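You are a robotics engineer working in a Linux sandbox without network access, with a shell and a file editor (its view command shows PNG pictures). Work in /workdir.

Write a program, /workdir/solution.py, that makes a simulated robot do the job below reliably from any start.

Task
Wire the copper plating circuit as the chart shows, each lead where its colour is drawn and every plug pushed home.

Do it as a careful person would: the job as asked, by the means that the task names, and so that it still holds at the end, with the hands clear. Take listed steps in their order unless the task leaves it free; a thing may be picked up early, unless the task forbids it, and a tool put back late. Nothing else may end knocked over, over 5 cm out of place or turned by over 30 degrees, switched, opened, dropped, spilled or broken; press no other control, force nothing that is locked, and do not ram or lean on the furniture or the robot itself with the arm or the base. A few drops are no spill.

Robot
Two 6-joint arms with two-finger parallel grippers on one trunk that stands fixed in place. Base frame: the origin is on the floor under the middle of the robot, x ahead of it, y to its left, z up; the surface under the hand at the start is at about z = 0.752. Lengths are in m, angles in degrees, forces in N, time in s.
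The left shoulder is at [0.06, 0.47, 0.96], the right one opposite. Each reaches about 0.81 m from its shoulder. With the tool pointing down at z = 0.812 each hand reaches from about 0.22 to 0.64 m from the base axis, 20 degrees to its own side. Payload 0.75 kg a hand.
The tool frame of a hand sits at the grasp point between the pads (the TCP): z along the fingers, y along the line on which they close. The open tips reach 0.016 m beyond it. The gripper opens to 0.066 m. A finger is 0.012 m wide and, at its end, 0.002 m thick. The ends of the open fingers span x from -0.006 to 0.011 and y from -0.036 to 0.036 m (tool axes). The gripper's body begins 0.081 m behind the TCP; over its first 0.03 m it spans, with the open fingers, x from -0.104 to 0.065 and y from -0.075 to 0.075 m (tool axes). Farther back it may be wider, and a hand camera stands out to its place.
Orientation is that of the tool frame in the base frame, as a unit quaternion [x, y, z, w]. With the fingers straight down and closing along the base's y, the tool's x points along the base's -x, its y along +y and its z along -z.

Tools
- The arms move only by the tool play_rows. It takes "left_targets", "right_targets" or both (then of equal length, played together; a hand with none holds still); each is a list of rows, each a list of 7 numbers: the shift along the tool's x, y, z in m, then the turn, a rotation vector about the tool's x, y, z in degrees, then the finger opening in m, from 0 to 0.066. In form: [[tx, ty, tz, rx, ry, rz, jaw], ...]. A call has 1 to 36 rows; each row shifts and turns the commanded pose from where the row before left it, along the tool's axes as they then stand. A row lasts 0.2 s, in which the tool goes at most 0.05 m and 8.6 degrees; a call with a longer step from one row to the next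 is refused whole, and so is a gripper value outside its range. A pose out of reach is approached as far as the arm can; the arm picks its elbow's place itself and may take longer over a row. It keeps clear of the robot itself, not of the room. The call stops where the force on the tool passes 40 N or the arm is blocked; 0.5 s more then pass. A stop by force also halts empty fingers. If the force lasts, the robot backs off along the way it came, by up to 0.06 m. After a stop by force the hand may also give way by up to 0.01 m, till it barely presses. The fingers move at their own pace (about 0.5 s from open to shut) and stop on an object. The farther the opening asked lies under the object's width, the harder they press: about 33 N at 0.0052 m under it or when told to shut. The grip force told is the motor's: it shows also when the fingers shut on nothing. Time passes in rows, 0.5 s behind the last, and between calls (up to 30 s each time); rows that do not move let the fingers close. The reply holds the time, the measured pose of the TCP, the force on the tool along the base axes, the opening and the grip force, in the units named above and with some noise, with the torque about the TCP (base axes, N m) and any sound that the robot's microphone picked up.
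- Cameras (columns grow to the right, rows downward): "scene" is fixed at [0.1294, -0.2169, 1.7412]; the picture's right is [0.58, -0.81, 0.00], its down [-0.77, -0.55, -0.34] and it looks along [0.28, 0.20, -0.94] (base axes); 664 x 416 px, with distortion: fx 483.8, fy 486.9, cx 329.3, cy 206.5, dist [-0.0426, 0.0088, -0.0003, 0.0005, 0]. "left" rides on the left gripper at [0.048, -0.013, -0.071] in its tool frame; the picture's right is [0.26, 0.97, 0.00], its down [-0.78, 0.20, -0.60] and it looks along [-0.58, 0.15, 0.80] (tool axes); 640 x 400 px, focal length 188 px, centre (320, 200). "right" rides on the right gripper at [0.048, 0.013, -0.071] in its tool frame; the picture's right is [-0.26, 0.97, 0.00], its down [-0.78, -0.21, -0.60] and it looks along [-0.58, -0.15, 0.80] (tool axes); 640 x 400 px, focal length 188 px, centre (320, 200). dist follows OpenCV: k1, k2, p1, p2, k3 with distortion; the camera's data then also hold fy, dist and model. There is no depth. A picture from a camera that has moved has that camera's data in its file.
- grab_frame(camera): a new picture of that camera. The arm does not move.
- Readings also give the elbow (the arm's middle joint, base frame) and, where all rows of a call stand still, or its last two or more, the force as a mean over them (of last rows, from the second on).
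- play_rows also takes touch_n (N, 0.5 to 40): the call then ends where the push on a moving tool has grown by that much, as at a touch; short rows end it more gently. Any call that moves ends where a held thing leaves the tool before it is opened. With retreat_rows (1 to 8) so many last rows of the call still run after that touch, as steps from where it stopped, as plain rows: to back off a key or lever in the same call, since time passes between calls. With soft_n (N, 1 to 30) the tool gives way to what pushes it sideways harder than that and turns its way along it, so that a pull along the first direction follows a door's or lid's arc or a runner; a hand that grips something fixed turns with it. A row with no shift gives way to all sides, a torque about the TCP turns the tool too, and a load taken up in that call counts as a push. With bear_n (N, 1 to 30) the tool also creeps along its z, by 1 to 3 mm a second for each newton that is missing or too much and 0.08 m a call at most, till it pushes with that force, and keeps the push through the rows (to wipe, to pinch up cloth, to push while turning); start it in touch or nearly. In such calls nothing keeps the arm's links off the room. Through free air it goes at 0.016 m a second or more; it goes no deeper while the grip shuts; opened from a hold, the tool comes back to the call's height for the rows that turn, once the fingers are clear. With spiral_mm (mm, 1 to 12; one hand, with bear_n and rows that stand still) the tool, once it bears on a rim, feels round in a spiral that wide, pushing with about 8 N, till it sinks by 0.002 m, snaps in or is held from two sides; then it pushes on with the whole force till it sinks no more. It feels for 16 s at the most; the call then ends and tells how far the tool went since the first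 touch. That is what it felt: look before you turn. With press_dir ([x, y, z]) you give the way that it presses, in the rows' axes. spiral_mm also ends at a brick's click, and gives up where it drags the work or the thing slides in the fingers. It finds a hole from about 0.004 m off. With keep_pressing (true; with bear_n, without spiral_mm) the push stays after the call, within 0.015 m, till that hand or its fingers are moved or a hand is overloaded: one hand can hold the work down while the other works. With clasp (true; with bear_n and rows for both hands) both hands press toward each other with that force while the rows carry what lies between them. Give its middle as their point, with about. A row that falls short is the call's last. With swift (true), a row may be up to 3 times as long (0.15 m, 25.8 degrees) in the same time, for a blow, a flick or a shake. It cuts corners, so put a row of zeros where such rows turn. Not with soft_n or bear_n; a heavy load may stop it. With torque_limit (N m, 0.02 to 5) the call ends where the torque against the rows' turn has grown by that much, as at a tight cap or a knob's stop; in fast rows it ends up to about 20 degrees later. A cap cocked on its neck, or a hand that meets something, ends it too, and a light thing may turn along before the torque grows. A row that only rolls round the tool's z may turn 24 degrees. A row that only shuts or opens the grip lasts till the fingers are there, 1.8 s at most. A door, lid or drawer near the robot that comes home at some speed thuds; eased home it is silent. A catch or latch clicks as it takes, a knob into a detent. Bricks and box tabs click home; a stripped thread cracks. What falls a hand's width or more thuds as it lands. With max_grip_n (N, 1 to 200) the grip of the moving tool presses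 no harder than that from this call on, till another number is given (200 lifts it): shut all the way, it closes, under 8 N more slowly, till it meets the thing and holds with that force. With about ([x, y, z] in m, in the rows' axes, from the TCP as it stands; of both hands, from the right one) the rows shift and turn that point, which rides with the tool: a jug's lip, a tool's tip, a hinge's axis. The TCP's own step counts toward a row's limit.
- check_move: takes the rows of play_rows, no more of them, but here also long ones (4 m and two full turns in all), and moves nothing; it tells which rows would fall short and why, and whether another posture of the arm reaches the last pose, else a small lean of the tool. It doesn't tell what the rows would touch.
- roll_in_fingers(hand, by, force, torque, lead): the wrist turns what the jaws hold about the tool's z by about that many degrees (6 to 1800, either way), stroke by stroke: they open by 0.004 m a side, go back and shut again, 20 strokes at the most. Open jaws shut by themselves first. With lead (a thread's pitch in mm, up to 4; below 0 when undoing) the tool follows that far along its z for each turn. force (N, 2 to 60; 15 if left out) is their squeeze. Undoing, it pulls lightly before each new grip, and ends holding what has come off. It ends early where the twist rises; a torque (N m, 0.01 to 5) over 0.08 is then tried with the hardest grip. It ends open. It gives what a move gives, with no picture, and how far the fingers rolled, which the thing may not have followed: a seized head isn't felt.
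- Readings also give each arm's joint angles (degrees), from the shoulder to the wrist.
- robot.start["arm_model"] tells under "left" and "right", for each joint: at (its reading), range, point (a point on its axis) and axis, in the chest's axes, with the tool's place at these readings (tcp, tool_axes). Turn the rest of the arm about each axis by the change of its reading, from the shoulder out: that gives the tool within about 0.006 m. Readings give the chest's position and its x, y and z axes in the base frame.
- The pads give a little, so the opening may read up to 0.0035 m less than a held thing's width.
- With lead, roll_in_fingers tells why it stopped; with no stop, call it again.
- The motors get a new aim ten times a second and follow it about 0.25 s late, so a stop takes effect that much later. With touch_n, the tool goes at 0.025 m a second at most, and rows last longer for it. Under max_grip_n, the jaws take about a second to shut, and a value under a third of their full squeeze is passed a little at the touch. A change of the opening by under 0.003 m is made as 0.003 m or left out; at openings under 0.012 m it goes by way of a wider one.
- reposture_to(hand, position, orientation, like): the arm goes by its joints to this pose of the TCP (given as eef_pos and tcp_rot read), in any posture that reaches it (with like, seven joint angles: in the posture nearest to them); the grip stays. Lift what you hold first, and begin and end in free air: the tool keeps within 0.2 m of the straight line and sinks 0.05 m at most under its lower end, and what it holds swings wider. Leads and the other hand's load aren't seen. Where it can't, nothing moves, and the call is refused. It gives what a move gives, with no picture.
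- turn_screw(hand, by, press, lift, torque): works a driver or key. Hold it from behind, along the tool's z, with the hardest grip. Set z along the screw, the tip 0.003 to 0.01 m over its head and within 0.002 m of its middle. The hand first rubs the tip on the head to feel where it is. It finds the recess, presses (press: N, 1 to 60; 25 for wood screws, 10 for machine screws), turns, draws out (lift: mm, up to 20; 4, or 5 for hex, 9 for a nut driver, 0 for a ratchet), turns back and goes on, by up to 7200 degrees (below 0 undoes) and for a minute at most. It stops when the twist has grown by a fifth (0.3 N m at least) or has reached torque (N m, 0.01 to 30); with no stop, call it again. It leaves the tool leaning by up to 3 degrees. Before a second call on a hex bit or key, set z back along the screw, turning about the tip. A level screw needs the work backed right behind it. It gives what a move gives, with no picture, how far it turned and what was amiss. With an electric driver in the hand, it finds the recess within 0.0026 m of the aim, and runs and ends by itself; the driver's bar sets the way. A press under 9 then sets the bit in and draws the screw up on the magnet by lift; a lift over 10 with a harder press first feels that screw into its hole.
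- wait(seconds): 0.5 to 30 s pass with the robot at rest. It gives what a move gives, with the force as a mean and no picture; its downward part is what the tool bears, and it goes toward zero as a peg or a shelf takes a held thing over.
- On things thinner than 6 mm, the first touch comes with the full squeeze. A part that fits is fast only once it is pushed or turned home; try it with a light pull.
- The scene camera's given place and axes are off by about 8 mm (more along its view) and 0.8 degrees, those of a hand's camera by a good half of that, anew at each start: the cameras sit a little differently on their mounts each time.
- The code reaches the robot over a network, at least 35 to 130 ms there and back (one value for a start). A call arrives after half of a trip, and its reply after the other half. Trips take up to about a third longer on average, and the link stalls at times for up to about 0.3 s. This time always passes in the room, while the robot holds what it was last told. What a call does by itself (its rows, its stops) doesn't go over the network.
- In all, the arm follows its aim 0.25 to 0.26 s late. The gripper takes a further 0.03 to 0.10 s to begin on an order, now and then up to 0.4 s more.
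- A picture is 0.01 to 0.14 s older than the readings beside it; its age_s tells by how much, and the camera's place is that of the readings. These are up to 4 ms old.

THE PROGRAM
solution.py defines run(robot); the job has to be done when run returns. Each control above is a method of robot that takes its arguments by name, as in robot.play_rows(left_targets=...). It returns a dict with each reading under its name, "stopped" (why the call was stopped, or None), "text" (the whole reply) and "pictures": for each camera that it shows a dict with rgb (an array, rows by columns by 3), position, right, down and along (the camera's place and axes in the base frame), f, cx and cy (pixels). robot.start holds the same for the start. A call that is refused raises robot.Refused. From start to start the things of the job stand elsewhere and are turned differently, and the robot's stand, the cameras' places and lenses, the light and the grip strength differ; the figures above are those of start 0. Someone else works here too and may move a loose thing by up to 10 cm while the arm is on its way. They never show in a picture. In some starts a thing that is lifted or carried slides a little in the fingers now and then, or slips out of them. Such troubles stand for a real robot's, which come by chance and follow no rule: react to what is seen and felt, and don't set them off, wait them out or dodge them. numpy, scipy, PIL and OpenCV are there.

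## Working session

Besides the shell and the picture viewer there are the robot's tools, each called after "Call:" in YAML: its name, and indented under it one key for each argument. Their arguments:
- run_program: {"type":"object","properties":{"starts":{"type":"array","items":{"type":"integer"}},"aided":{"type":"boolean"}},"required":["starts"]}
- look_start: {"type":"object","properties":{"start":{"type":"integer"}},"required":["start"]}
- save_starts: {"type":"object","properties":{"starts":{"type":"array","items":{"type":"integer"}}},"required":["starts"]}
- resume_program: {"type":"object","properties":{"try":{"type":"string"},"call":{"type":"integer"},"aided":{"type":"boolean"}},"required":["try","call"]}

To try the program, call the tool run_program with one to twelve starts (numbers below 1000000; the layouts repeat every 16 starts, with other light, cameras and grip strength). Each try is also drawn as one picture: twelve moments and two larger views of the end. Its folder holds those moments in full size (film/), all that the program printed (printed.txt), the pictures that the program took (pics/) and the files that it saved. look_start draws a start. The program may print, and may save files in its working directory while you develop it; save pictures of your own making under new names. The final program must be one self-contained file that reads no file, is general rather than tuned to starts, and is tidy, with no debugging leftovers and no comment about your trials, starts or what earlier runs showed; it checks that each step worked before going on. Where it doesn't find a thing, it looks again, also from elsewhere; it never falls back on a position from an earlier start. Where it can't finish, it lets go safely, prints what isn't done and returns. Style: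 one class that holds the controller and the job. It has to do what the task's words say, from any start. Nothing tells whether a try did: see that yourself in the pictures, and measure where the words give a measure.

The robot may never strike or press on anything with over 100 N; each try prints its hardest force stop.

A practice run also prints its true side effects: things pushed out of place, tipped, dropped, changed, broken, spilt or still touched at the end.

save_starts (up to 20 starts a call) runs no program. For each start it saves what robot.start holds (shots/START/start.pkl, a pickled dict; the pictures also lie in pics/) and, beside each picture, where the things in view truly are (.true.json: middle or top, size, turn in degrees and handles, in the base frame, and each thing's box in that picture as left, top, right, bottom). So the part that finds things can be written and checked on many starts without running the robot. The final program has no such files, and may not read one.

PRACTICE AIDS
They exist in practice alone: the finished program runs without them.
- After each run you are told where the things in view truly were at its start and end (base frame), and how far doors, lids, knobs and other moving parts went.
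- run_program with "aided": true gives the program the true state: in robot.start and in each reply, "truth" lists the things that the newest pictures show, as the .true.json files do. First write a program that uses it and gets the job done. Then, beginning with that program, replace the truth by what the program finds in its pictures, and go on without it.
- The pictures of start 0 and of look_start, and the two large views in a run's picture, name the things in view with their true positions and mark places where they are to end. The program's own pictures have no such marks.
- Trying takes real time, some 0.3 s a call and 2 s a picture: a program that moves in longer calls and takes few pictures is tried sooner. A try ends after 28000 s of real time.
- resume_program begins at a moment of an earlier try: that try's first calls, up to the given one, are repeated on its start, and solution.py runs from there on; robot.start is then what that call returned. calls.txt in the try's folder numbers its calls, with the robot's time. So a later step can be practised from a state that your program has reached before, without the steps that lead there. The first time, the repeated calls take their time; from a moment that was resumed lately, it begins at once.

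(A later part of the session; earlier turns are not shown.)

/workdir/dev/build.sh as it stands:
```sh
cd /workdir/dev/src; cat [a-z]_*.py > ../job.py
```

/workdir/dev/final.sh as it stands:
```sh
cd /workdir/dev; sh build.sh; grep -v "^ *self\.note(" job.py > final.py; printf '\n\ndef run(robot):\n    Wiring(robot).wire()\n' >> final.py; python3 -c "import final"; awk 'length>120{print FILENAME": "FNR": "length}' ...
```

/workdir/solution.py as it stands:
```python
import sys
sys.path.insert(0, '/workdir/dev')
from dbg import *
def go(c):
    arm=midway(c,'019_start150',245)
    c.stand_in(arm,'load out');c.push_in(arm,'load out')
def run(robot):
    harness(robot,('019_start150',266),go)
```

```bash
cd /workdir; cat dev/src/c_plugs.py dev/src/d_plan.py
```

```text
# ---------------------------------------------------------------- plugs in a picture

LYING_SPREAD = np.array([4 * MM, 3 * MM, 1.5 * MM, 0.2, 0.02, 0.15])
HELD_SPREAD = np.array([3 * MM, 1 * MM, 2.5 * MM, 0.15, 0.06, 0.03])
STANDING_SPREAD = np.array([2.5 * MM, 1 * MM, 1 * MM, 0.2, 0.03, 0.03])


def table_colour(view):
    pixels = np.mgrid[:400:5, :640:5][::-1].reshape(2, -1).T.astype(float)
    pixels = pixels[is_free(view, pixels)]
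    eye, directions = view.camera[:3, 3], rays(view, view.camera, pixels)
    depth, colour = cast(eye, directions)
    x, y, _ = (eye + directions * depth[:, None]).T
    bare = (colour == PAINT['table'][0]).all(1) & (np.abs(x) < 0.22) & (np.abs(y) < 0.42)
    if bare.sum() < 150:
        return np.full(3, np.percentile(sample(view.rgb, pixels).mean(1), 75))
    return np.percentile(sample(view.rgb, pixels[bare]), 60, axis=0)


def colour_maps(view, colour):
    """Where a lead's colour is, a map that steps by one or more at its rim, and an image in which it is bright."""
    r, g, b = np.moveaxis(blurred(view.rgb, 0.6) / np.float32(view.light), -1, 0)
    if colour == 'black':
        brightest, darkest = np.maximum(np.maximum(r, g), b), np.minimum(np.minimum(r, g), b)
        darkness = -np.log(brightest + 0.05)
        return (brightest < 0.64) & (brightest - darkest < 0.09), darkness / 0.35, 110 * darkness[..., None]
    share, image = {'red': ((r - np.maximum(g, b)) / (r + 0.1) - 0.4, r - 1.3 * g),
                    'yellow': ((np.minimum(r, g) - b - 0.8 * np.abs(r - g)) / (g + 0.1) - 0.2, (r + g) / 2 - 1.4 * b),
                    'blue': ((b - np.maximum(r, g)) / (b + 0.1) - 0.28, b - (r + g) / 2)}[colour]
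    return share > 0, np.clip(0.5 + share / 0.2, 0, 1), 150 * image[..., None]


# Pairs of points, along and across a plug, that lie just inside and just outside of its flanks, shoulders and tail.
PLUG_STEPS = np.array([[(s, side * t), (beyond, side * u)] for side in (-1, 1) for s, t, beyond, u in (
    *((s, 4.8, s, 8.6) for s in (-3, -10, -17, -24)), (-2, 4.6, 2.5, 4.6), (-2, 3.5, 3, 3.5), (-26, 4.8, -33, 6),
    (-35, 0, -35, 5.5), (-41, 0, -41, 5))]) * MM


def plug_pixels(view, places, axes, points):
    """Where points that are given along and across plugs appear, when the plugs are seen from the side."""
    sideways = unit(np.cross(axes, view.camera[:3, 3] - places))
    return project(view, view.camera, places[..., None, :] + points[:, :1] * axes[..., None, :]
                   + points[:, 1:] * sideways[..., None, :])


def plug_likeness(view, rim, places, axes):
    """How much of their outline plugs at these poses show: 1 at the most, and less for what is hidden."""
    inner, outer = (plug_pixels(view, places, axes, PLUG_STEPS[:, i]) for i in (0, 1))
    steps = np.clip(sample(rim, inner) - sample(rim, outer), -0.5, 1)
    return np.where(is_free(view, inner) & is_free(view, outer), steps, 0.3).mean(-1)


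def pin_gleam(view, plug):
    """By how much the pin is brighter than what lies beside it."""
    points = np.mgrid[3:14.1:1, -4.2:4.3:0.7].reshape(2, -1).T * MM
    strip = np.log(sample(view.rgb, plug_pixels(view, plug.place, plug.axis, points)).mean(-1) + 8).reshape(12, 13).mean(0)
    return max(strip[i] - max(strip[:i].min(), strip[i + 1:].min()) for i in range(3, 10))


def turned_part(sides, *rings):
    angles = np.arange(sides) * 2 * np.pi / sides
    return np.array([(along, radius * np.cos(a), radius * np.sin(a)) for along, radius in rings for a in angles]) * 1.015 * MM


# Corners of a plug's hexagonal body, of its strain relief and of its pin, in the plug's frame.
PLUG_PARTS = dict(body=turned_part(6, (0, 6.9), (-28, 6.9), (-30, 5.0)), tail=turned_part(16, (-29, 3.9), (-40, 2.3)),
                  pin=turned_part(16, (-1, 2.0), (14.5, 2.0), (17, 1.0)))


def plug_outline(view, frame, names):
    """Points and tangents, in the plug's frame, on the outline that the named parts of a plug have in a view."""
    camera = inv(frame) @ view.camera
    corners = {name: project(view, camera, part).astype(np.float32) for name, part in PLUG_PARTS.items()}
    hulls = {name: cv2.convexHull(corners[name], returnPoints=False)[:, 0] for name in corners}
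    points, tangents = [], []
    for name in names:
        hull, part = hulls[name], PLUG_PARTS[name]
        for a, b in zip(hull, np.roll(hull, -1)):
            count = round(norm(corners[name][a] - corners[name][b]) / (2.5 if norm(part[a] - part[b]) > 7 * MM else 1.2))
            for share in (np.arange(count) + 0.5) / max(count, 1):
                point = part[a] + (part[b] - part[a]) * share
                pixel = tuple(project(view, camera, point))
                if point[0] > -39.5 * MM and all(cv2.pointPolygonTest(corners[other][hulls[other]], pixel, True) < -0.7
                                                 for other in hulls if other != name):
                    points.append(point)
                    tangents.append(unit(part[a] - part[b]))
    return np.reshape(points, (-1, 3)), np.reshape(tangents, (-1, 3))


def pin_image(view):
    """An image in which narrow, upright things such as a held plug's pin are bright."""
    rgb = blurred(view.rgb[40:220, 240:400], 0.5)
    contrast = norm(rgb - median_filter(rgb, size=(1, 21, 1)), axis=2)
    image = np.zeros(view.free.shape + (1,), np.float32)
    image[40:220, 240:400, 0] = cv2.GaussianBlur(120 * contrast / (contrast + 25), (0, 0), 0.9, sigmaY=0.3)
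    return image


def fit_plug(views, colour, frame, spread, pin=None):
    """Refines a plug's pose in one or more views; the spread is that of a twist about the middle of its body."""
    middle = pose(np.eye(3), [-BODY / 2, 0, 0])

    def placed(v):
        return frame @ middle @ twist(spread * v) @ inv(middle)

    def part(view, image, names, v):
        points, tangents = plug_outline(view, placed(v), names)
        return (view, image, lambda u: project_edges(view, inv(placed(u)) @ view.camera, points, tangents),
                np.full((len(points), 1), 90.0))

    images, v = [colour_maps(view, colour)[2] for view in views], np.zeros(6)
    for reach in ((5, 3), (2, 2)):
        parts = [part(view, image, ('body', 'tail'), v) for view, image in zip(views, images)]
        parts += [part(views[0], pin, ('pin',), v)] * len(views) if pin is not None else []
        v, fit, _ = align(parts, v, reach, 0.6)
    shown = np.concatenate([is_free(view, outline(v)[0]) for view, _, outline, _ in parts])
    frame = placed(v)
    return SimpleNamespace(colour=colour, frame=frame, place=frame[:3, 3], axis=frame[:3, 0], shown=shown.mean(),
                           quality=fit.sum() / max(shown.sum(), 8))


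def plug_frame(place, axis, side=None):
    """A plug's frame: x along the pin, y toward `side`, or level if that is left out."""
    side = np.cross(axis, UP) if side is None else side
    across = unit(side - axis * (axis @ side))
    return pose(np.array([axis, across, np.cross(axis, across)]).T, place)


def fit_held(views, colour, frame):
    """A held plug's pose in the tool frame, from views whose camera poses are given in that frame."""
    pin = np.median([pin_image(view) for view in views], 0).astype(np.float32)
    return max((fit_plug(views, colour, frame @ pose(turn('x', roll), np.zeros(3)), HELD_SPREAD, pin=pin)
                for roll in (0, 15, 30, 45)), key=lambda plug: plug.quality)


def slid_frames(view, colour, frame):
    """The likeliest places for a plug that has slid or pivoted in the fingers."""
    grid = np.mgrid[-14:18.1:1, -6:6.1:2, -30:31:5, -1:1.1:1].reshape(4, -1).T
    axes = Rotation.from_rotvec(np.radians(grid[:, 2:3]) * SIDEWAYS).apply(frame[:3, 0])
    places = (frame[:3, 3] + (axes - frame[:3, 0]) * BODY / 2 + grid[:, :1] * MM * axes + grid[:, 1:2] * MM * frame[:3, 2]
              + grid[:, 3:] * MM * SIDEWAYS)
    score = plug_likeness(view, colour_maps(view, colour)[1], places, axes) - 0.002 * np.abs(grid @ np.diag([1, 2, 0.3, 2])).sum(1)
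    chosen = []
    for i in np.argsort(-score)[:300]:
        if len(chosen) < 4 and all(norm((grid[i] - grid[j])[:3] / [3, 3, 8]) > 1 for j in chosen):
            chosen.append(i)
    return [plug_frame(places[i], axes[i], SIDEWAYS) for i in chosen]


def fit_standing(view, colour, socket):
    """The plug that stands in a socket; its gap is how far its body is above the socket."""
    plug = max((fit_plug([view], colour, plug_frame(socket + gap * MM * UP, -UP, turn('z', roll)[1]), STANDING_SPREAD)
                for gap in (0, 4, 8, 12) for roll in (0, 30)), key=lambda plug: plug.quality)
    plug.gap, plug.sure = plug.place[2] - socket[2], plug.quality > 0.3
    return plug


def fit_lying(view, colour, place, axis):
    plug = fit_plug([view], colour, plug_frame(place, axis), LYING_SPREAD)
    plug.likeness, plug.pin = plug_likeness(view, colour_maps(view, colour)[1], plug.place, plug.axis), pin_gleam(view, plug)
    plug.sure = plug.likeness + plug.quality + 0.2 * (plug.pin > 0.1) > (1.5 if colour == 'black' else 1.3)
    return plug


def find_plugs(view, colour):
    """The plugs of one colour that lie in this view, on the table or on the board, the likeliest first."""
    member, rim, _ = colour_maps(view, colour)
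    thickness = cv2.distanceTransform((member & (view.free > 0)).astype(np.uint8), cv2.DIST_L2, 3)
    rows, columns = np.nonzero((thickness >= 1.3) & (thickness < 25))
    eye, directions = view.camera[:3, 3], rays(view, view.camera, np.c_[columns, rows].astype(float))
    floor = eye[2] + directions[:, 2] * cast(eye, directions)[0]
    depth = (floor + RADIUS - eye[2]) / np.minimum(directions[:, 2], -1e-3)
    middles, radius = eye + directions * depth[:, None], thickness[rows, columns] * depth / view.f
    level = np.abs(floor[:, None] - [0, *(block[1, 2] for block in BLOCKS.values())]).min(1) < 0.1 * MM
    middles = middles[level & (radius > 3 * MM) & (radius < 14 * MM) & (norm(middles - eye, axis=1) < 0.42)
                      & (np.abs(middles[:, :2] - [-0.04, 0]) < [0.22, 0.47]).all(1)]
    middles = middles[np.unique(np.round(middles / (1.5 * MM)), axis=0, return_index=True)[1]]
    angles = np.radians(np.arange(0, 360, 10))
    axes = np.c_[np.cos(angles), np.sin(angles), 0 * angles]
    likeness = np.array([plug_likeness(view, rim, middles + axis * BODY / 2, axis) for axis in axes]).T
    plugs = []
    while len(plugs) < 7 and likeness.size and likeness.max() > 0.45:
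        i, j = np.unravel_index(likeness.argmax(), likeness.shape)
        plug = fit_lying(view, colour, middles[i] + axes[j] * BODY / 2, axes[j])
        plugs.append(plug)
        gap = middles - middles[i]
        near = (np.abs(gap @ axes[j]) < BODY * 0.6) & (norm(np.cross(gap, axes[j]), axis=1) < 9 * MM)
        likeness[near[:, None] & (plug.sure | (axes @ axes[j] > 0))] = 0
    return [plug for plug in plugs if plug.sure]


def grown(mask, by):
    return cv2.dilate(mask.astype(np.uint8), cv2.getStructuringElement(cv2.MORPH_ELLIPSE, (2 * by + 1,) * 2)) > 0


def cord_mask(view, colour, width):
    """The pixels that may show a cord of this colour and of less than that width."""
    if colour != 'black':
        return colour_maps(view, colour)[1] > 0.05
    rgb = blurred(view.rgb, 0.6) / np.float32(view.light)
    narrow = cv2.morphologyEx(rgb.max(2), cv2.MORPH_BLACKHAT, np.ones((width, width)))
    return (narrow > 0.2) & (np.ptp(rgb, axis=2) < 0.09)


def cord_at_pin(view, frame, colours, standing):
    """Whether a cord of these colours crosses the pin of a plug at this frame, where the body could pinch it."""
    unknown = np.ones_like(view.free)
    for name, place in SOCKETS.items():
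        corners = place + box_points((-10, -10, 0), (10, 10, 42 * (name in standing)))
        if apply(inv(view.camera), corners)[:, 2].min() > 0.02:
            cv2.fillConvexPoly(unknown, cv2.convexHull(np.int32(project(view, view.camera, corners))), 0)
    lanes = [(along, side * across) for side in (-1, 1) for across in (3.5, 5, 6.5, 8) for along in np.arange(6, 36) / 2]
    pixels = plug_pixels(view, frame[:3, 3], frame[:3, 0], np.array(lanes) * MM).reshape(8, -1, 2)
    cords = [np.float32(cord_mask(view, colour, 11) * colour_maps(view, colour)[0] * unknown) for colour in colours]
    crossed = [sample(cv2.morphologyEx(cord, cv2.MORPH_OPEN, np.ones((3, 3))), pixels).sum(1) > 1 for cord in cords]
    return any(hits[0] and hits[4] and hits.sum() >= 5 for hits in crossed)


def lead_mask(view, colour):
    """The pixels in which a lead of this colour lies on the table."""
    member = cord_mask(view, colour, 7) & (view.free > 0)
    rows, columns = np.nonzero(member)
    eye, directions = view.camera[:3, 3], rays(view, view.camera, np.c_[columns, rows].astype(float))
    x, y, z = (eye + directions * cast(eye, directions)[0][:, None]).T
    member[rows, columns] = (z < 0.1 * MM) & (np.abs(x - 0.04) < 0.24) & (np.abs(np.abs(y) - 0.275) < 0.1)
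    return member


def touching(view, colour, others):
    """In how many pixels other leads lie against this one."""
    return sum((grown(lead_mask(view, colour), 4) & lead_mask(view, other)).sum() for other in others)


def clutter(view, ignored, frames, along, across):
    """The share of the table round plugs at these frames that is hidden or covered, but for the ignored pixels."""
    light, *tint = view.light @ OPPONENT.T
    covered = (np.abs(view.image[..., 0] / light - 0.95) > 0.42) | (norm(view.image[..., 1:] - tint, axis=2) > 25)
    patch = np.mgrid[along[0]:along[1]:2, -across:across + 1:2, 0:1].reshape(3, -1).T * MM
    pixels = project(view, view.camera, np.array([apply(frame, patch) for frame in frames]) * [1, 1, 0] + 2 * MM * UP)
    return np.where(is_free(view, pixels), sample(np.float32(covered & ~grown(ignored, 2)), pixels), 0.1).mean(1)


def plug_mask(view, plug):
    """The pixels of a lying plug and the first bit of its cord."""
    corners = plug_pixels(view, plug.place, plug.axis, np.array([(18, -7), (18, 7), (-100, 10), (-100, -10)]) * MM)
    return cv2.fillConvexPoly(np.zeros_like(view.free), np.round(corners).astype(np.int32), 1) > 0


# ---------------------------------------------------------------- room for the hand

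GRIP_POINT, GRIP_BACK = np.array([2.0, 0.0, 11.5]) * MM, 17 * MM
SIDEWAYS = np.array([0.0, 1.0, 0.0])
BEST_ANGLE, MOST_ANGLE = 53, 66
# The angles and rolls at which a lying plug may be taken, each after its cost, the best first.
LEANS = sorted((angle + 2 * abs(roll), (angle, roll))
               for angle in range(BEST_ANGLE, 94, 4) for roll in range(-24, 25, 12))
PICK_JAW, RELEASE_JAW, CLOSE_JAW, HELD_WIDTH = 0.034, 0.028, 0.023, 0.0123
# The hand keeps out of the chart behind the board and of the equipment to the right of the leads.
KEEP_OUT = np.array([[(0.19, -0.33, 0), (1, 0.33, 0.06)], [(0.22, -0.33, 0), (1, 0.33, 0.3)],
                     [(-0.17, -1, 0), (0.25, -0.405, 0.045)], [(-0.17, -1, 0), (0.25, -0.44, 0.08)]])
# The front and the top of the robot's trunk, in the base frame.
TRUNK = np.array([0.17, 0.838])


def box_points(low, high):
    """Points on the faces of a box that is given in millimetres."""
    lines = [np.linspace(a, b, int((b - a) / 13) + 2) for a, b in zip(low, high)]
    points = np.stack(np.meshgrid(*lines), -1).reshape(-1, 3)
    return points[((points == low) | (points == high)).any(1)] * MM


HAND_POINTS = np.concatenate([box_points((-19, -75, -101), (19, 75, -71)), box_points((-104, -22, -135), (-30, 22, -96)),
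                              box_points((-30, -30, -230), (30, 30, -101))])
CAMERA_POINTS = box_points((30, -24, -92), (65, 0, -66))


def hand_points(hand, width):
    edges = [finger_points(edge, width, side) for side in (-1, 1) for edge in ('AM', 'BC', 'AF', 'CI', 'MN', 'NK', 'CP')]
    fingers = [a + (b - a) * share for a, b in edges for share in (0.25, 0.5, 0.75, 1)]
    return np.concatenate([HAND_POINTS, CAMERA_POINTS * [1, SIDE[hand], 1], fingers])


def clearance(points, standing):
    """The least distance from the points to the board, the plugs that stand in the given sockets and the table."""
    plugs = [SOCKETS[name] + np.array([(-7, -7, 0), (7, 7, 48)]) * MM for name in standing]
    boxes = np.array([*BLOCKS.values(), *KEEP_OUT, *plugs])
    gaps = np.maximum(boxes[:, 0] - points[:, None], points[:, None] - boxes[:, 1])
    return min((norm(np.maximum(gaps, 0), axis=2) + np.minimum(gaps.max(2), 0)).min(), points[:, 2].min())


def grip_frame(angle):
    """A plug's frame in the tool frame, when its pin stands at this angle to the fingers."""
    axis = turn('y', angle) @ UP
    return plug_frame(GRIP_POINT + axis * GRIP_BACK, axis, SIDEWAYS)


def grasp(frame, angle, roll=0):
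    """The tool pose that takes a lying plug at this angle, with the hand rolled sideways about the plug."""
    rolled = plug_frame(frame[:3, 3], frame[:3, 0]) @ pose(turn('x', roll), np.zeros(3))
    return shifted(rolled @ inv(grip_frame(angle)), (0.5 + abs(roll) / 7) * MM * UP)


def pivoted(frame, degrees):
    """A held plug's frame after it has turned between the pads."""
    return pose(turn('y', degrees), GRIP_POINT) @ shifted(frame, -GRIP_POINT)


def grip_angle(frame):
    return np.degrees(np.arctan2(frame[0, 0], frame[2, 0]))


def upright_frame(place, yaw):
    return plug_frame(place, -UP, turn('z', yaw) @ SIDEWAYS)


def is_firm(frame):
    """Whether a plug at this frame has enough of its body between the pads to be pushed."""
    along, _, across = apply(inv(frame), GRIP_POINT)
    return -25 * MM < along < -9 * MM and abs(across) < 6 * MM
```

```bash
cd /workdir; cat dev/src/a_geometry.py dev/src/b_vision.py; cat dev/dbg.py dev/head_full.py dev/sm.sh dev/t43.py dev/t44.py
```

```text
"""Wires the copper plating circuit with the robot's two arms.

The job is planned in the board's frame: its origin lies on the table under the middle of the board, x points away from
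the robot, y to the left and z up. Lengths are in metres, joint angles in degrees.
"""
from types import SimpleNamespace

import cv2
import numpy as np
from numpy.linalg import inv, norm
from scipy.ndimage import median_filter
from scipy.spatial.transform import Rotation

MM = 0.001
UP = np.array([0.0, 0.0, 1.0])

# The board and what is mounted on it: x from, x to, y from, y to, z from, z to.
BLOCKS = {name: np.reshape(span, (3, 2)).T * MM for name, span in dict(
    board=(-149.8, 149.8, -165.3, 165.3, 4.0, 13.6),
    supply=(24.9, 134.9, 15.9, 144.7, 13.6, 84.0),
    ammeter=(25.3, 134.6, -140.0, -25.4, 13.6, 58.0),
    lid=(-114.9, -39.2, 22.0, 138.3, 55.5, 76.9),
    tank=(-111.9, -42.2, 25.0, 135.3, 13.6, 55.5),
    load=(-114.4, -39.7, -140.6, -25.2, 13.6, 49.0),
    dial=(79.4, 118.4, -127.8, -38.2, 58.0, 58.2)).items()}
# Their colours, top and sides.
PAINT = dict(table=((150, 153, 160),) * 2, board=((170, 128, 88), (110, 78, 50)), supply=((55, 88, 108), (36, 60, 74)),
             ammeter=((52, 52, 58), (28, 27, 29)), lid=((230, 233, 235), (160, 160, 160)), tank=((85, 100, 88),) * 2,
             load=((45, 112, 78), (26, 70, 46)), dial=((232, 235, 235),) * 2)
COLOURS = dict(red=(205, 55, 55), yellow=(225, 200, 60), blue=(60, 100, 210), black=(42, 42, 46))
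SOCKETS = {name: np.array(place) * MM for name, place in {
    'supply -': (47.4, 110.2, 84.0), 'supply +': (47.4, 51.7, 84.0),
    'ammeter +': (47.4, -53.8, 58.0), 'ammeter -': (47.4, -111.9, 58.0),
    'cathode': (-92.8, 110.2, 76.9), 'anode': (-92.8, 51.7, 76.9),
    'load out': (-92.8, -53.8, 49.0), 'load in': (-92.8, -111.9, 49.0)}.items()}
SOCKET_COLOURS = dict(zip(SOCKETS, ('black', 'red', 'red', 'black', 'black', 'red', 'blue', 'yellow')))
SOCKET_RADIUS = 9.6 * MM
# The sockets that each lead joins, in the order of work, which leaves the hands the most room.
CHART = dict(red=('supply +', 'ammeter +'), yellow=('ammeter -', 'load in'), blue=('anode', 'load out'),
             black=('supply -', 'cathode'))

# A plug's place is the middle of its body's front face; its axis points from there along the pin.
PIN, BODY, RADIUS = 17 * MM, 30 * MM, 6.5 * MM

SIDE = dict(left=1, right=-1)
UPPER_ARM, FOREARM, HAND = np.array([0.0596, 0.0, 0.3]), 0.3, 0.1998
JOINT_LOW = np.array([-170, -95, 18, -165, 12, -168])
JOINT_HIGH = np.array([170, 65, 160, 165, 121, 168])
WIDE = 0.066
# Corners of a finger in the tool frame, with y counted from its pad.
FINGER = {name: np.array(place) * MM for name, place in dict(
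    A=(8.5, 0.7, 16.3), B=(-1.2, 0.2, 14.7), C=(-25.6, 6.8, -53.5), M=(18.8, 25.2, -36.6), F=(19.3, 5.6, -40),
    N=(24.3, 27.6, -43.7), O=(22.2, 26.8, -57.7), Q=(25.4, 6.3, -46.8), G=(21.8, 7.7, -58), H=(18.6, 7.7, -59.5),
    I=(18.5, 26.8, -59.3), J=(18, 7.9, -71.5), K=(18.2, 27, -71.3), P=(-18.7, 7.8, -60), R=(-18.7, 7.8, -90)).items()}


# ---------------------------------------------------------------- poses and kinematics

def unit(v):
    return v / (norm(v, axis=-1, keepdims=True) + 1e-12)


def pose(rotation, position):
    frame = np.eye(4)
    frame[:3, :3], frame[:3, 3] = rotation, position
    return frame


def apply(frame, points):
    return np.asarray(points) @ frame[:3, :3].T + frame[:3, 3]


def shifted(frame, by):
    return pose(frame[:3, :3], frame[:3, 3] + by)


def twist(v):
    return pose(Rotation.from_rotvec(v[3:]).as_matrix(), v[:3])


def untwist(frame):
    return np.r_[frame[:3, 3], Rotation.from_matrix(frame[:3, :3]).as_rotvec()]


def turn(axis, degrees):
    c, s = np.cos(np.radians(degrees)), np.sin(np.radians(degrees))
    return np.array({'x': [[1, 0, 0], [0, c, -s], [0, s, c]], 'y': [[c, 0, s], [0, 1, 0], [-s, 0, c]],
                     'z': [[c, -s, 0], [s, c, 0], [0, 0, 1]]}[axis])


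def pointing(yaw, pitch):
    """The tool pointing down, then tilted away from the robot by pitch and turned about the vertical by yaw."""
    return turn('z', yaw) @ turn('y', 180 - pitch)


def shoulder(hand):
    return np.array([0.06, 0.47 * SIDE[hand], 0.96])


def forward(hand, q):
    """The tool's pose in the base frame at the joint angles q."""
    upper = turn('z', q[0]) @ turn('y', q[1])
    fore = upper @ turn('y', q[2])
    tool = fore @ turn('z', q[3]) @ turn('y', q[4]) @ turn('z', q[5])
    return pose(tool, shoulder(hand) + upper @ UPPER_ARM + FOREARM * fore[:, 2] + HAND * tool[:, 2])


def inverse(hand, tool):
    """The elbow-up joint angles for a tool pose in the base frame; out of reach the arm is stretched toward it."""
    wrist = tool[:3, 3] - HAND * tool[:3, 2] - shoulder(hand)
    upper, bend = norm(UPPER_ARM), np.arctan2(UPPER_ARM[0], UPPER_ARM[2])
    elbow = np.arccos(np.clip((wrist @ wrist - upper ** 2 - FOREARM ** 2) / (2 * upper * FOREARM), -1, 1))
    lift = np.arctan2(norm(wrist[:2]), wrist[2]) - np.arctan2(FOREARM * np.sin(elbow), upper + FOREARM * np.cos(elbow))
    q = np.degrees([np.arctan2(wrist[1], wrist[0]), lift - bend, elbow + bend])
    m = (turn('z', q[0]) @ turn('y', q[1] + q[2])).T @ tool[:3, :3]
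    return np.r_[q, np.degrees([np.arctan2(m[1, 2], m[0, 2]), np.arccos(np.clip(m[2, 2], -1, 1)),
                                np.arctan2(m[2, 1], -m[2, 0])])]


def joint_margin(q):
    return min((q - JOINT_LOW).min(), (JOINT_HIGH - q).min())


def nominal_mount(hand):
    s = SIDE[hand]
    axes = np.array([[0.2563 * s, 0.9666, 0], [-0.7760, 0.2058 * s, -0.5962], [-0.5763, 0.1528 * s, 0.8028]]).T
    return pose(Rotation.from_matrix(axes).as_matrix(), [0.048, -0.0126 * s, -0.0712])


def finger_points(names, width, side):
    return (np.array([FINGER[name] for name in names]) + [0, width / 2, 0]) * [1, side, 1]


# ---------------------------------------------------------------- pictures and edge fitting

# Brightness, red against green, yellow against blue.
OPPONENT = np.array([[0.35, 0.35, 0.35], [1.0, -1.0, 0.0], [0.5, 0.5, -1.0]], np.float32)


def blurred(image, sigma):
    return cv2.GaussianBlur(image, (0, 0), sigma).reshape(image.shape)


def make_view(picture):
    """A hand camera's picture, ready for fitting; `free` marks the pixels that show the room."""
    rgb = picture['rgb'].astype(np.float32)
    free = np.zeros(rgb.shape[:2], np.uint8)
    free[3:-3, 3:-3] = 1
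    return SimpleNamespace(rgb=rgb, image=blurred(rgb @ OPPONENT.T, 0.6), free=free, f=picture['f'],
                           centre=np.array([picture['cx'], picture['cy']]) - 0.5, camera=np.eye(4))


def project(view, camera, points):
    local = (points - camera[:3, 3]) @ camera[:3, :3]
    return local[..., :2] / np.maximum(local[..., 2:], 2 * MM) * view.f + view.centre


def project_many(view, camera, twists, points):
    """The points as seen from the camera after each of the twists."""
    local = (points - camera[:3, 3]) @ camera[:3, :3]
    local = (local[None] - twists[:, None, :3]) @ Rotation.from_rotvec(twists[:, 3:]).as_matrix()
    return project(view, np.eye(4), local)


def project_edges(view, camera, points, tangents):
    """Pixels and unit normals of edge points."""
    pixels = project(view, camera, points)
    return pixels, unit(project(view, camera, points + tangents * 1e-4) - pixels)[:, ::-1] * [1, -1]


def rays(view, camera, pixels):
    return np.concatenate([(pixels - view.centre) / view.f, np.ones(pixels.shape[:-1] + (1,))], -1) @ camera[:3, :3].T


def sample(image, pixels, mode=cv2.INTER_LINEAR):
    flat = np.clip(pixels, -50, 2000).astype(np.float32).reshape(-1, 2)
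    grid = np.concatenate([flat, np.zeros((1024 - len(flat) % 1024, 2), np.float32)]).reshape(-1, 1024, 2)
    values = cv2.remap(image, grid, None, mode).reshape((-1,) + image.shape[2:])
    return values[:len(flat)].reshape(pixels.shape[:-1] + image.shape[2:])


def is_free(view, pixels):
    return sample(view.free, pixels, cv2.INTER_NEAREST) > 0


def mask_fingers(view, mount, width, margin=3):
    hidden = np.zeros_like(view.free)
    for side in (-1, 1):
        for part in ('ABCPHFM', 'FMNOQGHI', 'HIJKPR'):
            corners = np.clip(project(view, mount, finger_points(part, width, side)), -3000, 3000)
            cv2.fillConvexPoly(hidden, cv2.convexHull(np.round(corners).astype(np.int32)), 1)
    hidden[-40:] = 1
    view.free[cv2.dilate(hidden, np.ones((2 * margin + 1,) * 2, np.uint8)) > 0] = 0


def edge_response(step, contrast):
    """How strongly a step in colour agrees with the expected one."""
    return np.maximum((step * unit(contrast)).sum(-1), 0) ** 3 / ((step * step).sum(-1) + 1e-6)


def find_edges(view, image, pixels, normals, contrast, reach):
    """Offset along each normal to the best nearby edge, and a weight that is zero where there is none."""
    offsets = np.arange(-reach - 1.5, reach + 1.51, 0.5)
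    line = pixels[:, None] + normals[:, None] * offsets[:, None]
    beside = 0.7 * normals[:, None, ::-1] * [1, -1]
    profile = (sample(image, line + beside) + sample(image, line - beside)) / 2
    response = edge_response(profile[:, 4:] - profile[:, :-4], contrast[:, None]) * is_free(view, line[:, 2:-2])
    before, here, after, offsets = response[:, :-2], response[:, 1:-1], response[:, 2:], offsets[3:-3]
    strength = here / (here + 0.15 * norm(contrast, axis=1)[:, None] + 3)
    strength *= (here >= before) & (here > after) & (before > 0) & (after > 0) & (strength > 0.3)
    best = np.arange(len(pixels)), (strength * np.exp(-0.5 * (offsets / reach) ** 2)).argmax(1)
    vertex = (after[best] - before[best]) / np.maximum(2 * here[best] - before[best] - after[best], 1e-6)
    return offsets[best[1]] + 0.25 * np.clip(vertex, -1, 1), strength[best]


def align(parts, v, reaches, noise):
    """Fits parameters v, which have a standard normal prior, so that outlines lie on edges.

    Each part is (view, image, outline, contrast), where outline(v) gives pixels and normals. Returns v, how well each
    point sits on an edge, and the covariance of v.
    """
    steps = np.eye(len(v)) * 1e-3
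    for reach in reaches:
        found = []
        for view, image, outline, contrast in parts:
            pixels, normals = outline(v)
            slopes = np.stack([((outline(v + step)[0] - pixels) * normals).sum(1) * 1e3 for step in steps], 1)
            found.append((*find_edges(view, image, pixels, normals, contrast, reach), slopes))
        offsets, strength, slopes = map(np.concatenate, zip(*found))
        change, scale = np.zeros(len(v)), max(reach / 3, 0.5)
        for _ in range(4):
            weights = strength / (1 + ((offsets - slopes @ change) / scale) ** 2) ** 2 / (2 * noise * scale) ** 2
            covariance = inv(slopes.T @ (slopes * weights[:, None]) + np.eye(len(v)))
            change = covariance @ (slopes.T @ (weights * offsets) - v)
        v = v + change
    return v, strength * np.exp(-0.5 * ((offsets - slopes @ change) / 0.7) ** 2), covariance


def search(view, image, pixels_of, normals, contrast, size):
    """A few distinct starting values for align, from a random search that narrows as the picture sharpens."""
    random = np.random.default_rng(0)
    trials = np.r_[np.zeros((1, size)), random.normal(size=(1500, size))]
    for blur, scatter in ((5, 0.35), (3.5, 0.2), (2, 0)):
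        soft, pixels = blurred(image, 0.7 * blur), pixels_of(trials)
        response = edge_response(sample(soft, pixels + normals * blur) - sample(soft, pixels - normals * blur), contrast)
        score = np.where(is_free(view, pixels), response / (response + 0.3 * norm(contrast, axis=1) + 3), 0.2).mean(1)
        trials = trials[np.argsort(0.002 * (trials ** 2).sum(1) - score)]
        if scatter:
            trials = np.r_[trials[:25], np.repeat(trials[:25], 20, 0) + random.normal(size=(500, size)) * scatter]
    starts = []
    for v in trials[:60]:
        if len(starts) < 4 and all(norm(v - other) > 0.7 for other in starts):
            starts.append(v)
    return starts


def fit_mount(view, hand, width):
    """The camera's true place on the hand, from the outline of the fingers: pose, its spread and the fit's quality."""
    points, tangents = [], []
    for side in (-1, 1):
        for edge, first, last, count in (('MA', 0.3, 0.93, 14), ('AB', 0.3, 0.7, 4), ('BC', 0.06, 0.93, 30)):
            a, b = finger_points(edge, width, side)
            points += [a + (b - a) * share for share in np.linspace(first, last, count)]
            tangents += [unit(a - b) * side] * count
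    points, tangents, contrast = np.array(points), np.array(tangents), np.full((len(points), 1), 100.0)
    mount, spread, image = nominal_mount(hand), np.diag([0.005] * 3 + [0.006] * 3), view.image[..., :1].copy()
    part = (view, image, lambda v: project_edges(view, mount @ twist(spread @ v), points, tangents), contrast)
    starts = search(view, image, lambda trials: project_many(view, mount, trials @ spread.T, points),
                    part[2](np.zeros(6))[1], contrast, 6)
    v, fit, covariance = max((align([part], v, (6, 4, 3, 2, 2), 1.0) for v in starts), key=lambda f: f[1].sum())
    return mount @ twist(spread @ v), spread @ np.linalg.cholesky(covariance), fit.mean()


# ---------------------------------------------------------------- the board in a picture

def cast(eye, directions):
    """Depth and colour of the bare board and table along rays."""
    directions = np.where(np.abs(directions) < 1e-9, 1e-9, directions)
    depth = np.where(directions[:, 2] < 0, -eye[2] / directions[:, 2], 9.0)
    colour = np.tile(np.array(PAINT['table'][0], float), (len(directions), 1))
    for name, block in BLOCKS.items():
        crossings = (block[:, None] - eye) / directions
        near = crossings.min(0)
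        entry = near.max(1)
        hit = (entry < crossings.max(0).min(1)) & (entry > 0) & (entry < depth)
        depth[hit] = entry[hit]
        colour[hit] = np.where(near[hit].argmax(1)[:, None] == 2, *PAINT[name])
    points = eye + directions * depth[:, None]
    for name, place in SOCKETS.items():
        colour[norm(points - place, axis=1) < SOCKET_RADIUS] = COLOURS[SOCKET_COLOURS[name]]
    return depth, colour


def board_edges():
    """Points and tangents along the edges of the blocks and round the sockets."""
    points, tangents = [], []
    for name, (low, high) in BLOCKS.items():
        corners = [(low[0], low[1]), (high[0], low[1]), (high[0], high[1]), (low[0], high[1])]
        for a, b in zip(corners, corners[1:] + corners[:1]) if name != 'tank' else ():
            lines = [((*a, high[2]), (*b, high[2]), 5 * MM)]
            if name != 'dial':
                lines += [((*a, low[2]), (*b, low[2]), 10 * MM), ((*a, low[2]), (*a, high[2]), 7 * MM)]
            for first, last, gap in lines:
                span = np.subtract(last, first)
                count = int(norm(span) / gap)
                points += [first + span * share for share in (np.arange(count) + 1) / (count + 1)]
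                tangents += [unit(span)] * count
    for place in SOCKETS.values():
        for angle in np.arange(32) * np.pi / 16:
            points.append(place + SOCKET_RADIUS * np.array([np.cos(angle), np.sin(angle), 0]))
            tangents.append([-np.sin(angle), np.cos(angle), 0])
    return np.array(points), np.array(tangents)


EDGE_POINTS, EDGE_TANGENTS = board_edges()


def visible_edges(view, camera):
    """The board's edge points that this camera should see, with the step in colour across each."""
    pixels, normals = project_edges(view, camera, EDGE_POINTS, EDGE_TANGENTS)
    eye = camera[:3, 3]
    depth = (EDGE_POINTS - eye) @ camera[:3, 2]
    seen = np.flatnonzero((depth > 0.02) & is_free(view, pixels))
    seen = seen[np.sort(np.unique(np.round(pixels[seen] / 2.5), axis=0, return_index=True)[1])]
    seen = seen[cast(eye, rays(view, camera, pixels[seen]))[0] > depth[seen] - 2 * MM]
    a, b, c, d = (cast(eye, rays(view, camera, pixels[seen] + normals[seen] * by))[1] for by in (-1.5, -0.3, 0.3, 1.5))
    contrast = (c - b) @ OPPONENT.T
    clear = (norm(contrast, axis=1) > 22) & (a == b).all(1) & (c == d).all(1)
    return EDGE_POINTS[seen[clear]], EDGE_TANGENTS[seen[clear]], contrast[clear]


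def fit_board(view, camera, spread):
    """Corrects a camera pose, whose twist has the given spread, by the board's edges; None if too few are in view."""
    points, tangents, contrast = visible_edges(view, camera)
    if len(points) < 60:
        return None
    some = slice(None, None, len(points) // 220 + 1)
    starts = search(view, view.image, lambda trials: project_many(view, camera, 1.3 * trials @ spread.T, points[some]),
                    project_edges(view, camera, points[some], tangents[some])[1], contrast[some], 6)
    fits = []
    for v in [np.zeros(6)] + [1.3 * start for start in starts]:
        for reaches in ((7, 5, 4), (3, 2, 2)):
            points, tangents, contrast = visible_edges(view, camera @ twist(spread @ v))
            if len(points) < 60:
                break
            part = (view, view.image,
                    lambda u: project_edges(view, camera @ twist(spread @ u), points, tangents), contrast)
            v, fit, covariance = align([part], v, reaches, 1.5)
        else:
            fits.append(SimpleNamespace(twist=spread @ v, covariance=spread @ covariance @ spread.T, quality=fit.mean(),
                                        count=len(fit), surprise=v @ v, score=fit.sum() - 0.2 * len(fit) - v @ v))
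    return max(fits, key=lambda f: f.score, default=None)

import sys,pickle,time,glob; sys.path.insert(0,'/workdir/dev')
from job import *
np.set_printoptions(precision=1,suppress=True,linewidth=200)
def mm(v): return np.round(np.asarray(v)*1000,1)
class Tap:
    def __init__(s,robot): s.r=robot;s.start=robot.start;s.Refused=robot.Refused;s.n=0;s.pic=None
    def __getattr__(s,name):
        def call(**kw):
            s.n+=1;o=getattr(s.r,name)(**kw)
            if name=='grab_frame': s.pic=o['pictures'][kw['camera']];s.truth=o.get('truth')
            return o
        return call
class Debug(Wiring):
    verbose=True
    def __init__(s,robot):
        super().__init__(Tap(robot));s.views=[];s.hist=[]
    def note(s,*w):
        out=[]
        for x in w:
            if isinstance(x,SimpleNamespace) and hasattr(x,'place'): x=show(x)+(' gap %.1f'%(x.gap*1e3) if hasattr(x,'gap') else '')
            elif isinstance(x,SimpleNamespace):
                a=x.frame[:3,0];x='%s %s ang %.1f lean %.1f q %.2f'%(x.lead.colour,mm(x.frame[:3,3]),np.degrees(np.arctan2(a[0],a[2])),np.degrees(a[1]),getattr(x,'quality',0))
            elif isinstance(x,np.ndarray) and not(w[0]=='press' and x is w[-1]): x=mm(x)
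            out.append(x)
        if w[0] in('press','peck'):
            h=s.hist[-1];r=h['r'];out+=['lag',h['q']-h['qc'],'F',r[h['hand']+'_ft_force'],r[h['hand']+'_gripper_width']]
        print('  *',*out)
    def attempt(s,step,*a):
        def go(x):
            try: step(x)
            except (ValueError,IndexError): import traceback;print('Error',traceback.format_exc());raise
        return super().attempt(go,*a)
    def bear_down(s,*a,**k):
        v,s.verbose=s.verbose,False
        try: return super().bear_down(*a,**k)
        finally: s.verbose=v
    def next_step(s,colour):
        s.checkpoint(colour.colour);return super().next_step(colour)
    def checkpoint(s,name):
        print('CHECKPOINT',name,s.robot.n)
        pickle.dump({k:v for k,v in vars(s).items() if k not in('robot','views','hist','reading','errors') and not callable(v)},open('state_%d.pkl'%s.robot.n,'wb'))
    def play(s,arm,commands,**kw):
        err=None
        try: super().play(arm,commands,**kw)
        except RuntimeError as e: err=e
        ok=err is None;h=arm.hand;r=s.reading
        s.hist.append(dict(n=s.robot.n,hand=h,command=arm.command,q=s.joints(arm),qc=inverse(h,arm.command),tool=s.tool(arm),r={k:v for k,v in r.items() if k not in('pictures','truth')}))
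        extra=[l for l in r['text'].split('\n') if not l.startswith(('left_','right_','chest','clock')) and 'joints allow' not in l]
        if s.verbose or extra or not ok: print('#%d'%s.robot.n,h,len(commands),'t',r['clock'],'at',mm(s.tool(arm)[:3,3]),'lag',np.round(s.joints(arm)-inverse(h,arm.command),1),'F',r[h+'_ft_force'],'w',r[h+'_gripper_width'],r[h+'_finger_force'],kw or '',r['stopped'] or '',extra or '')
        if err: raise err
    def move(s,arm,*tools,**kw):
        ok=super().move(arm,*tools,**kw)
        if s.verbose>1: print('     miss',mm(s.tool(arm)[:3,3]-tools[-1][:3,3]),np.degrees(untwist(s.tool(arm)@inv(tools[-1]))[3:]),'q',np.round(s.joints(arm)))
        return ok
    def look(s,arm,*a,**k):
        v=super().look(arm,*a,**k);f=v.fit
        print('#%d'%s.robot.n,'look',len(s.views),arm.hand,v.anchored,f and 'q %.2f n %d s %.1f %s %s'%(f.quality,f.count,f.surprise,mm(f.twist[:3]),np.degrees(f.twist[3:])))
        v.index=len(s.views);v.tool=v.camera@inv(arm.mount)
        if s.robot.truth:
            B=s.calibration(arm,np.zeros(6),arm.errors)[0][:3,3];B=np.array([.4185 if B[0]<.443 else .4685,round(B[1]/.05)*.05,.74])
            near=[t for t in s.robot.truth if 'plug' in t['name'] and norm(np.array(t['centre'])-B-v.tool[:3,3])<.09]
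            print('       truth',' | '.join('%s %s yaw %d tilt %d'%(t['name'][:3],mm(np.array(t['centre'])-B),t['yaw']+90,t['tilt']) for t in near),'; tool pitch %.1f'%np.degrees(np.arccos(-v.tool[2,2])),
               ('held centre %s'%mm(apply(v.tool@arm.held.frame,[-.0115,0,0])) if arm.held else ''))
        s.views.append(dict(pic=s.robot.pic,truth=s.robot.truth,hand=arm.hand,camera=v.camera,mount=arm.mount,width=s.width(arm),call=s.robot.n,anchored=v.anchored,held=arm.held and dict(colour=arm.held.lead.colour,frame=arm.held.frame),standing=set(s.standing),model=s.tool(arm)))
        return v
    def save(s): pickle.dump(s.views,open('views.pkl','wb'));pickle.dump(s.hist,open('hist.pkl','wb'))
def restore(d):
    v=make_view(d['pic']);v.camera=d['camera'];v.tool=d['camera']@inv(d['mount']);mask_fingers(v,d['mount'],d['width']);v.light=table_colour(v);return v
def show(p):
    if not hasattr(p,'quality'): return str(p)
    return '%s %s yaw %.1f pitch %.1f q %.2f sh %.2f like %.2f'%(p.colour,mm(p.place),np.degrees(np.arctan2(-p.axis[1],-p.axis[0])),np.degrees(np.arcsin(p.axis[2])),p.quality,p.shown,getattr(p,'likeness',0))

def harness(robot,resume=None,go=None):
    import traceback,builtins
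    out=sys.stdout;sys.stdout=open('log.txt','w');c=Debug(robot);t=time.time()
    try:
        if resume:
            vars(c).update(pickle.load(open(glob.glob('/workdir/runs/%s/state_%d.pkl'%resume)[0],'rb')));c.robot.n=resume[1];c.start=lambda:True
        (go or Debug.wire)(c)
    except Exception as e: print(traceback.format_exc());out.write('CRASH '+repr(e)[:150])
    finally:
        vars(c).pop('start',None);c.save();sys.stdout.close();sys.stdout=out
        L=open('log.txt').read().split('\n')
        print(' home %d, calls %d, clock %.0f, real %.0f'%(len(c.home),c.robot.n,c.reading['clock'],time.time()-t),[l[:70] for l in L if ' lead: ' in l or ' arm: ' in l][:5])
def midway(c,run,call):
    """puts the controller into the state of holding a plug at a look of an earlier try"""
    d=[d for d in pickle.load(open('/workdir/runs/%s/views.pkl'%run,'rb')) if d['call']==call][0]
    H=[h for h in pickle.load(open('/workdir/runs/%s/hist.pkl'%run,'rb')) if h['n']<call]
    for a in c.arms: a.command=[h for h in H if h['hand']==a.hand][-1]['command']
    arm=[a for a in c.arms if a.hand==d['hand']][0];c.standing=set(d['standing']);c.home&=c.standing;c.robot.n=call;arm.jaw=0
    arm.held=SimpleNamespace(lead=[l for l in c.leads if l.colour==d['held']['colour']][0],frame=d['held']['frame'],views=[],socket=None)
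    return arm
import sys
sys.path.insert(0, '/workdir/dev')
from dbg import *
def run(robot):
    harness(robot)
# short story of a run
grep "CHECKP\|lead: \| arm: \|\* landing\|\* lean.*[24])\|\* held\|pecked\|\* standing\|snap\|stopped\|heard\|Error\|reach" /workdir/runs/$1/log.txt | python3 -c "
import sys,re
out=''
for l in sys.stdin:
    l=l.rstrip()
    if 'CHECKP' in l: out+='\n'+l[11:]+':'
    elif '* held' in l: m=re.search(r'ang ([\d.-]+).*q ([\d.]+) (SLID)?',l);out+=' h%.0f/%s%s'%(float(m[1]),m[2][1:],('!SLID' if m[3] else '')+('!CORD' if 'CORD' in l else ''))
    elif 'pecked' in l: out+=' p%.0f'%float(re.findall(r'-?\d+\.\d*',l)[2])
    elif '* standing' in l: m=re.search(r' q ([\d.]+).*gap (.*)',l);out+=' s%s/%s'%(m[2],m[1][1:])
    elif 'snap' in l: out+=' SNAP(%s %.0fN)'%(l.split()[0],float(re.search(r'F \[.*?, .*?, (.*?)\]',l)[1]))
    elif l.startswith('#'): out+=' {'+l.split()[0]+' '+re.sub(r'.* w [\d.]+ [\d.-]+','',l).strip()[:150]+'}'
    else: out+=' <'+l[:90]+'>'
print(out)"
import sys; sys.path.insert(0,'/workdir/dev')
from dbg import *
items=pickle.load(open('dev/t40.pkl','rb'))+[('runs/024_start150',2,'x')];cur=None
for run,i,name in items:
    if cur!=run: V=pickle.load(open(run+'/views.pkl','rb'));cur=run
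    o=[]
    for k in (i-1,i):
        d=V[k];v=restore(d);near=[c for c,s in CHART.items() if c==d['held']['colour'] or set(s)&d['standing']]
        o.append(cord_at_pin(v,v.tool@d['held']['frame'],near,d['standing']))
    if any(o): print(run,i,name,o)
import sys; sys.path.insert(0,'/workdir/dev')
from dbg import *
V=pickle.load(open('runs/%s/views.pkl'%sys.argv[1],'rb'));ims=[]
for i in eval(sys.argv[2]):
    d=V[i];v=restore(d);im=cv2.resize(d['pic']['rgb'][60:220,240:400],None,fx=3,fy=3,interpolation=cv2.INTER_CUBIC)
    if d['held']:
        f=v.tool@d['held']['frame']
        lanes=[(a,s*b) for s in(-1,1) for b in(3.5,5,6.5,8) for a in np.arange(3,36,2)/2]
        for x,y in (plug_pixels(v,f[:3,3],f[:3,0],np.array(lanes)*MM)-[240,60]+.5)*3: cv2.circle(im,(int(x),int(y)),1,(0,255,0),-1)
    ims.append(im)
while len(ims)%3: ims.append(0*ims[0])
cv2.imwrite('view/a.png',np.vstack([np.hstack(ims[k:k+3]) for k in range(0,len(ims),3)])[...,::-1])
```

```bash
cd /workdir; cp solution.py dev/head_t26.py; sh dev/final.sh; cp dev/final.py solution.py; wc solution.py; tail -5 solution.py
```

```text
18
 1343  9021 70868 solution.py
        print('Not done, no plug is home in: ' + ', '.join(missing) if missing else 'All eight plugs are home.')


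def run(robot):
    Wiring(robot).wire()
```

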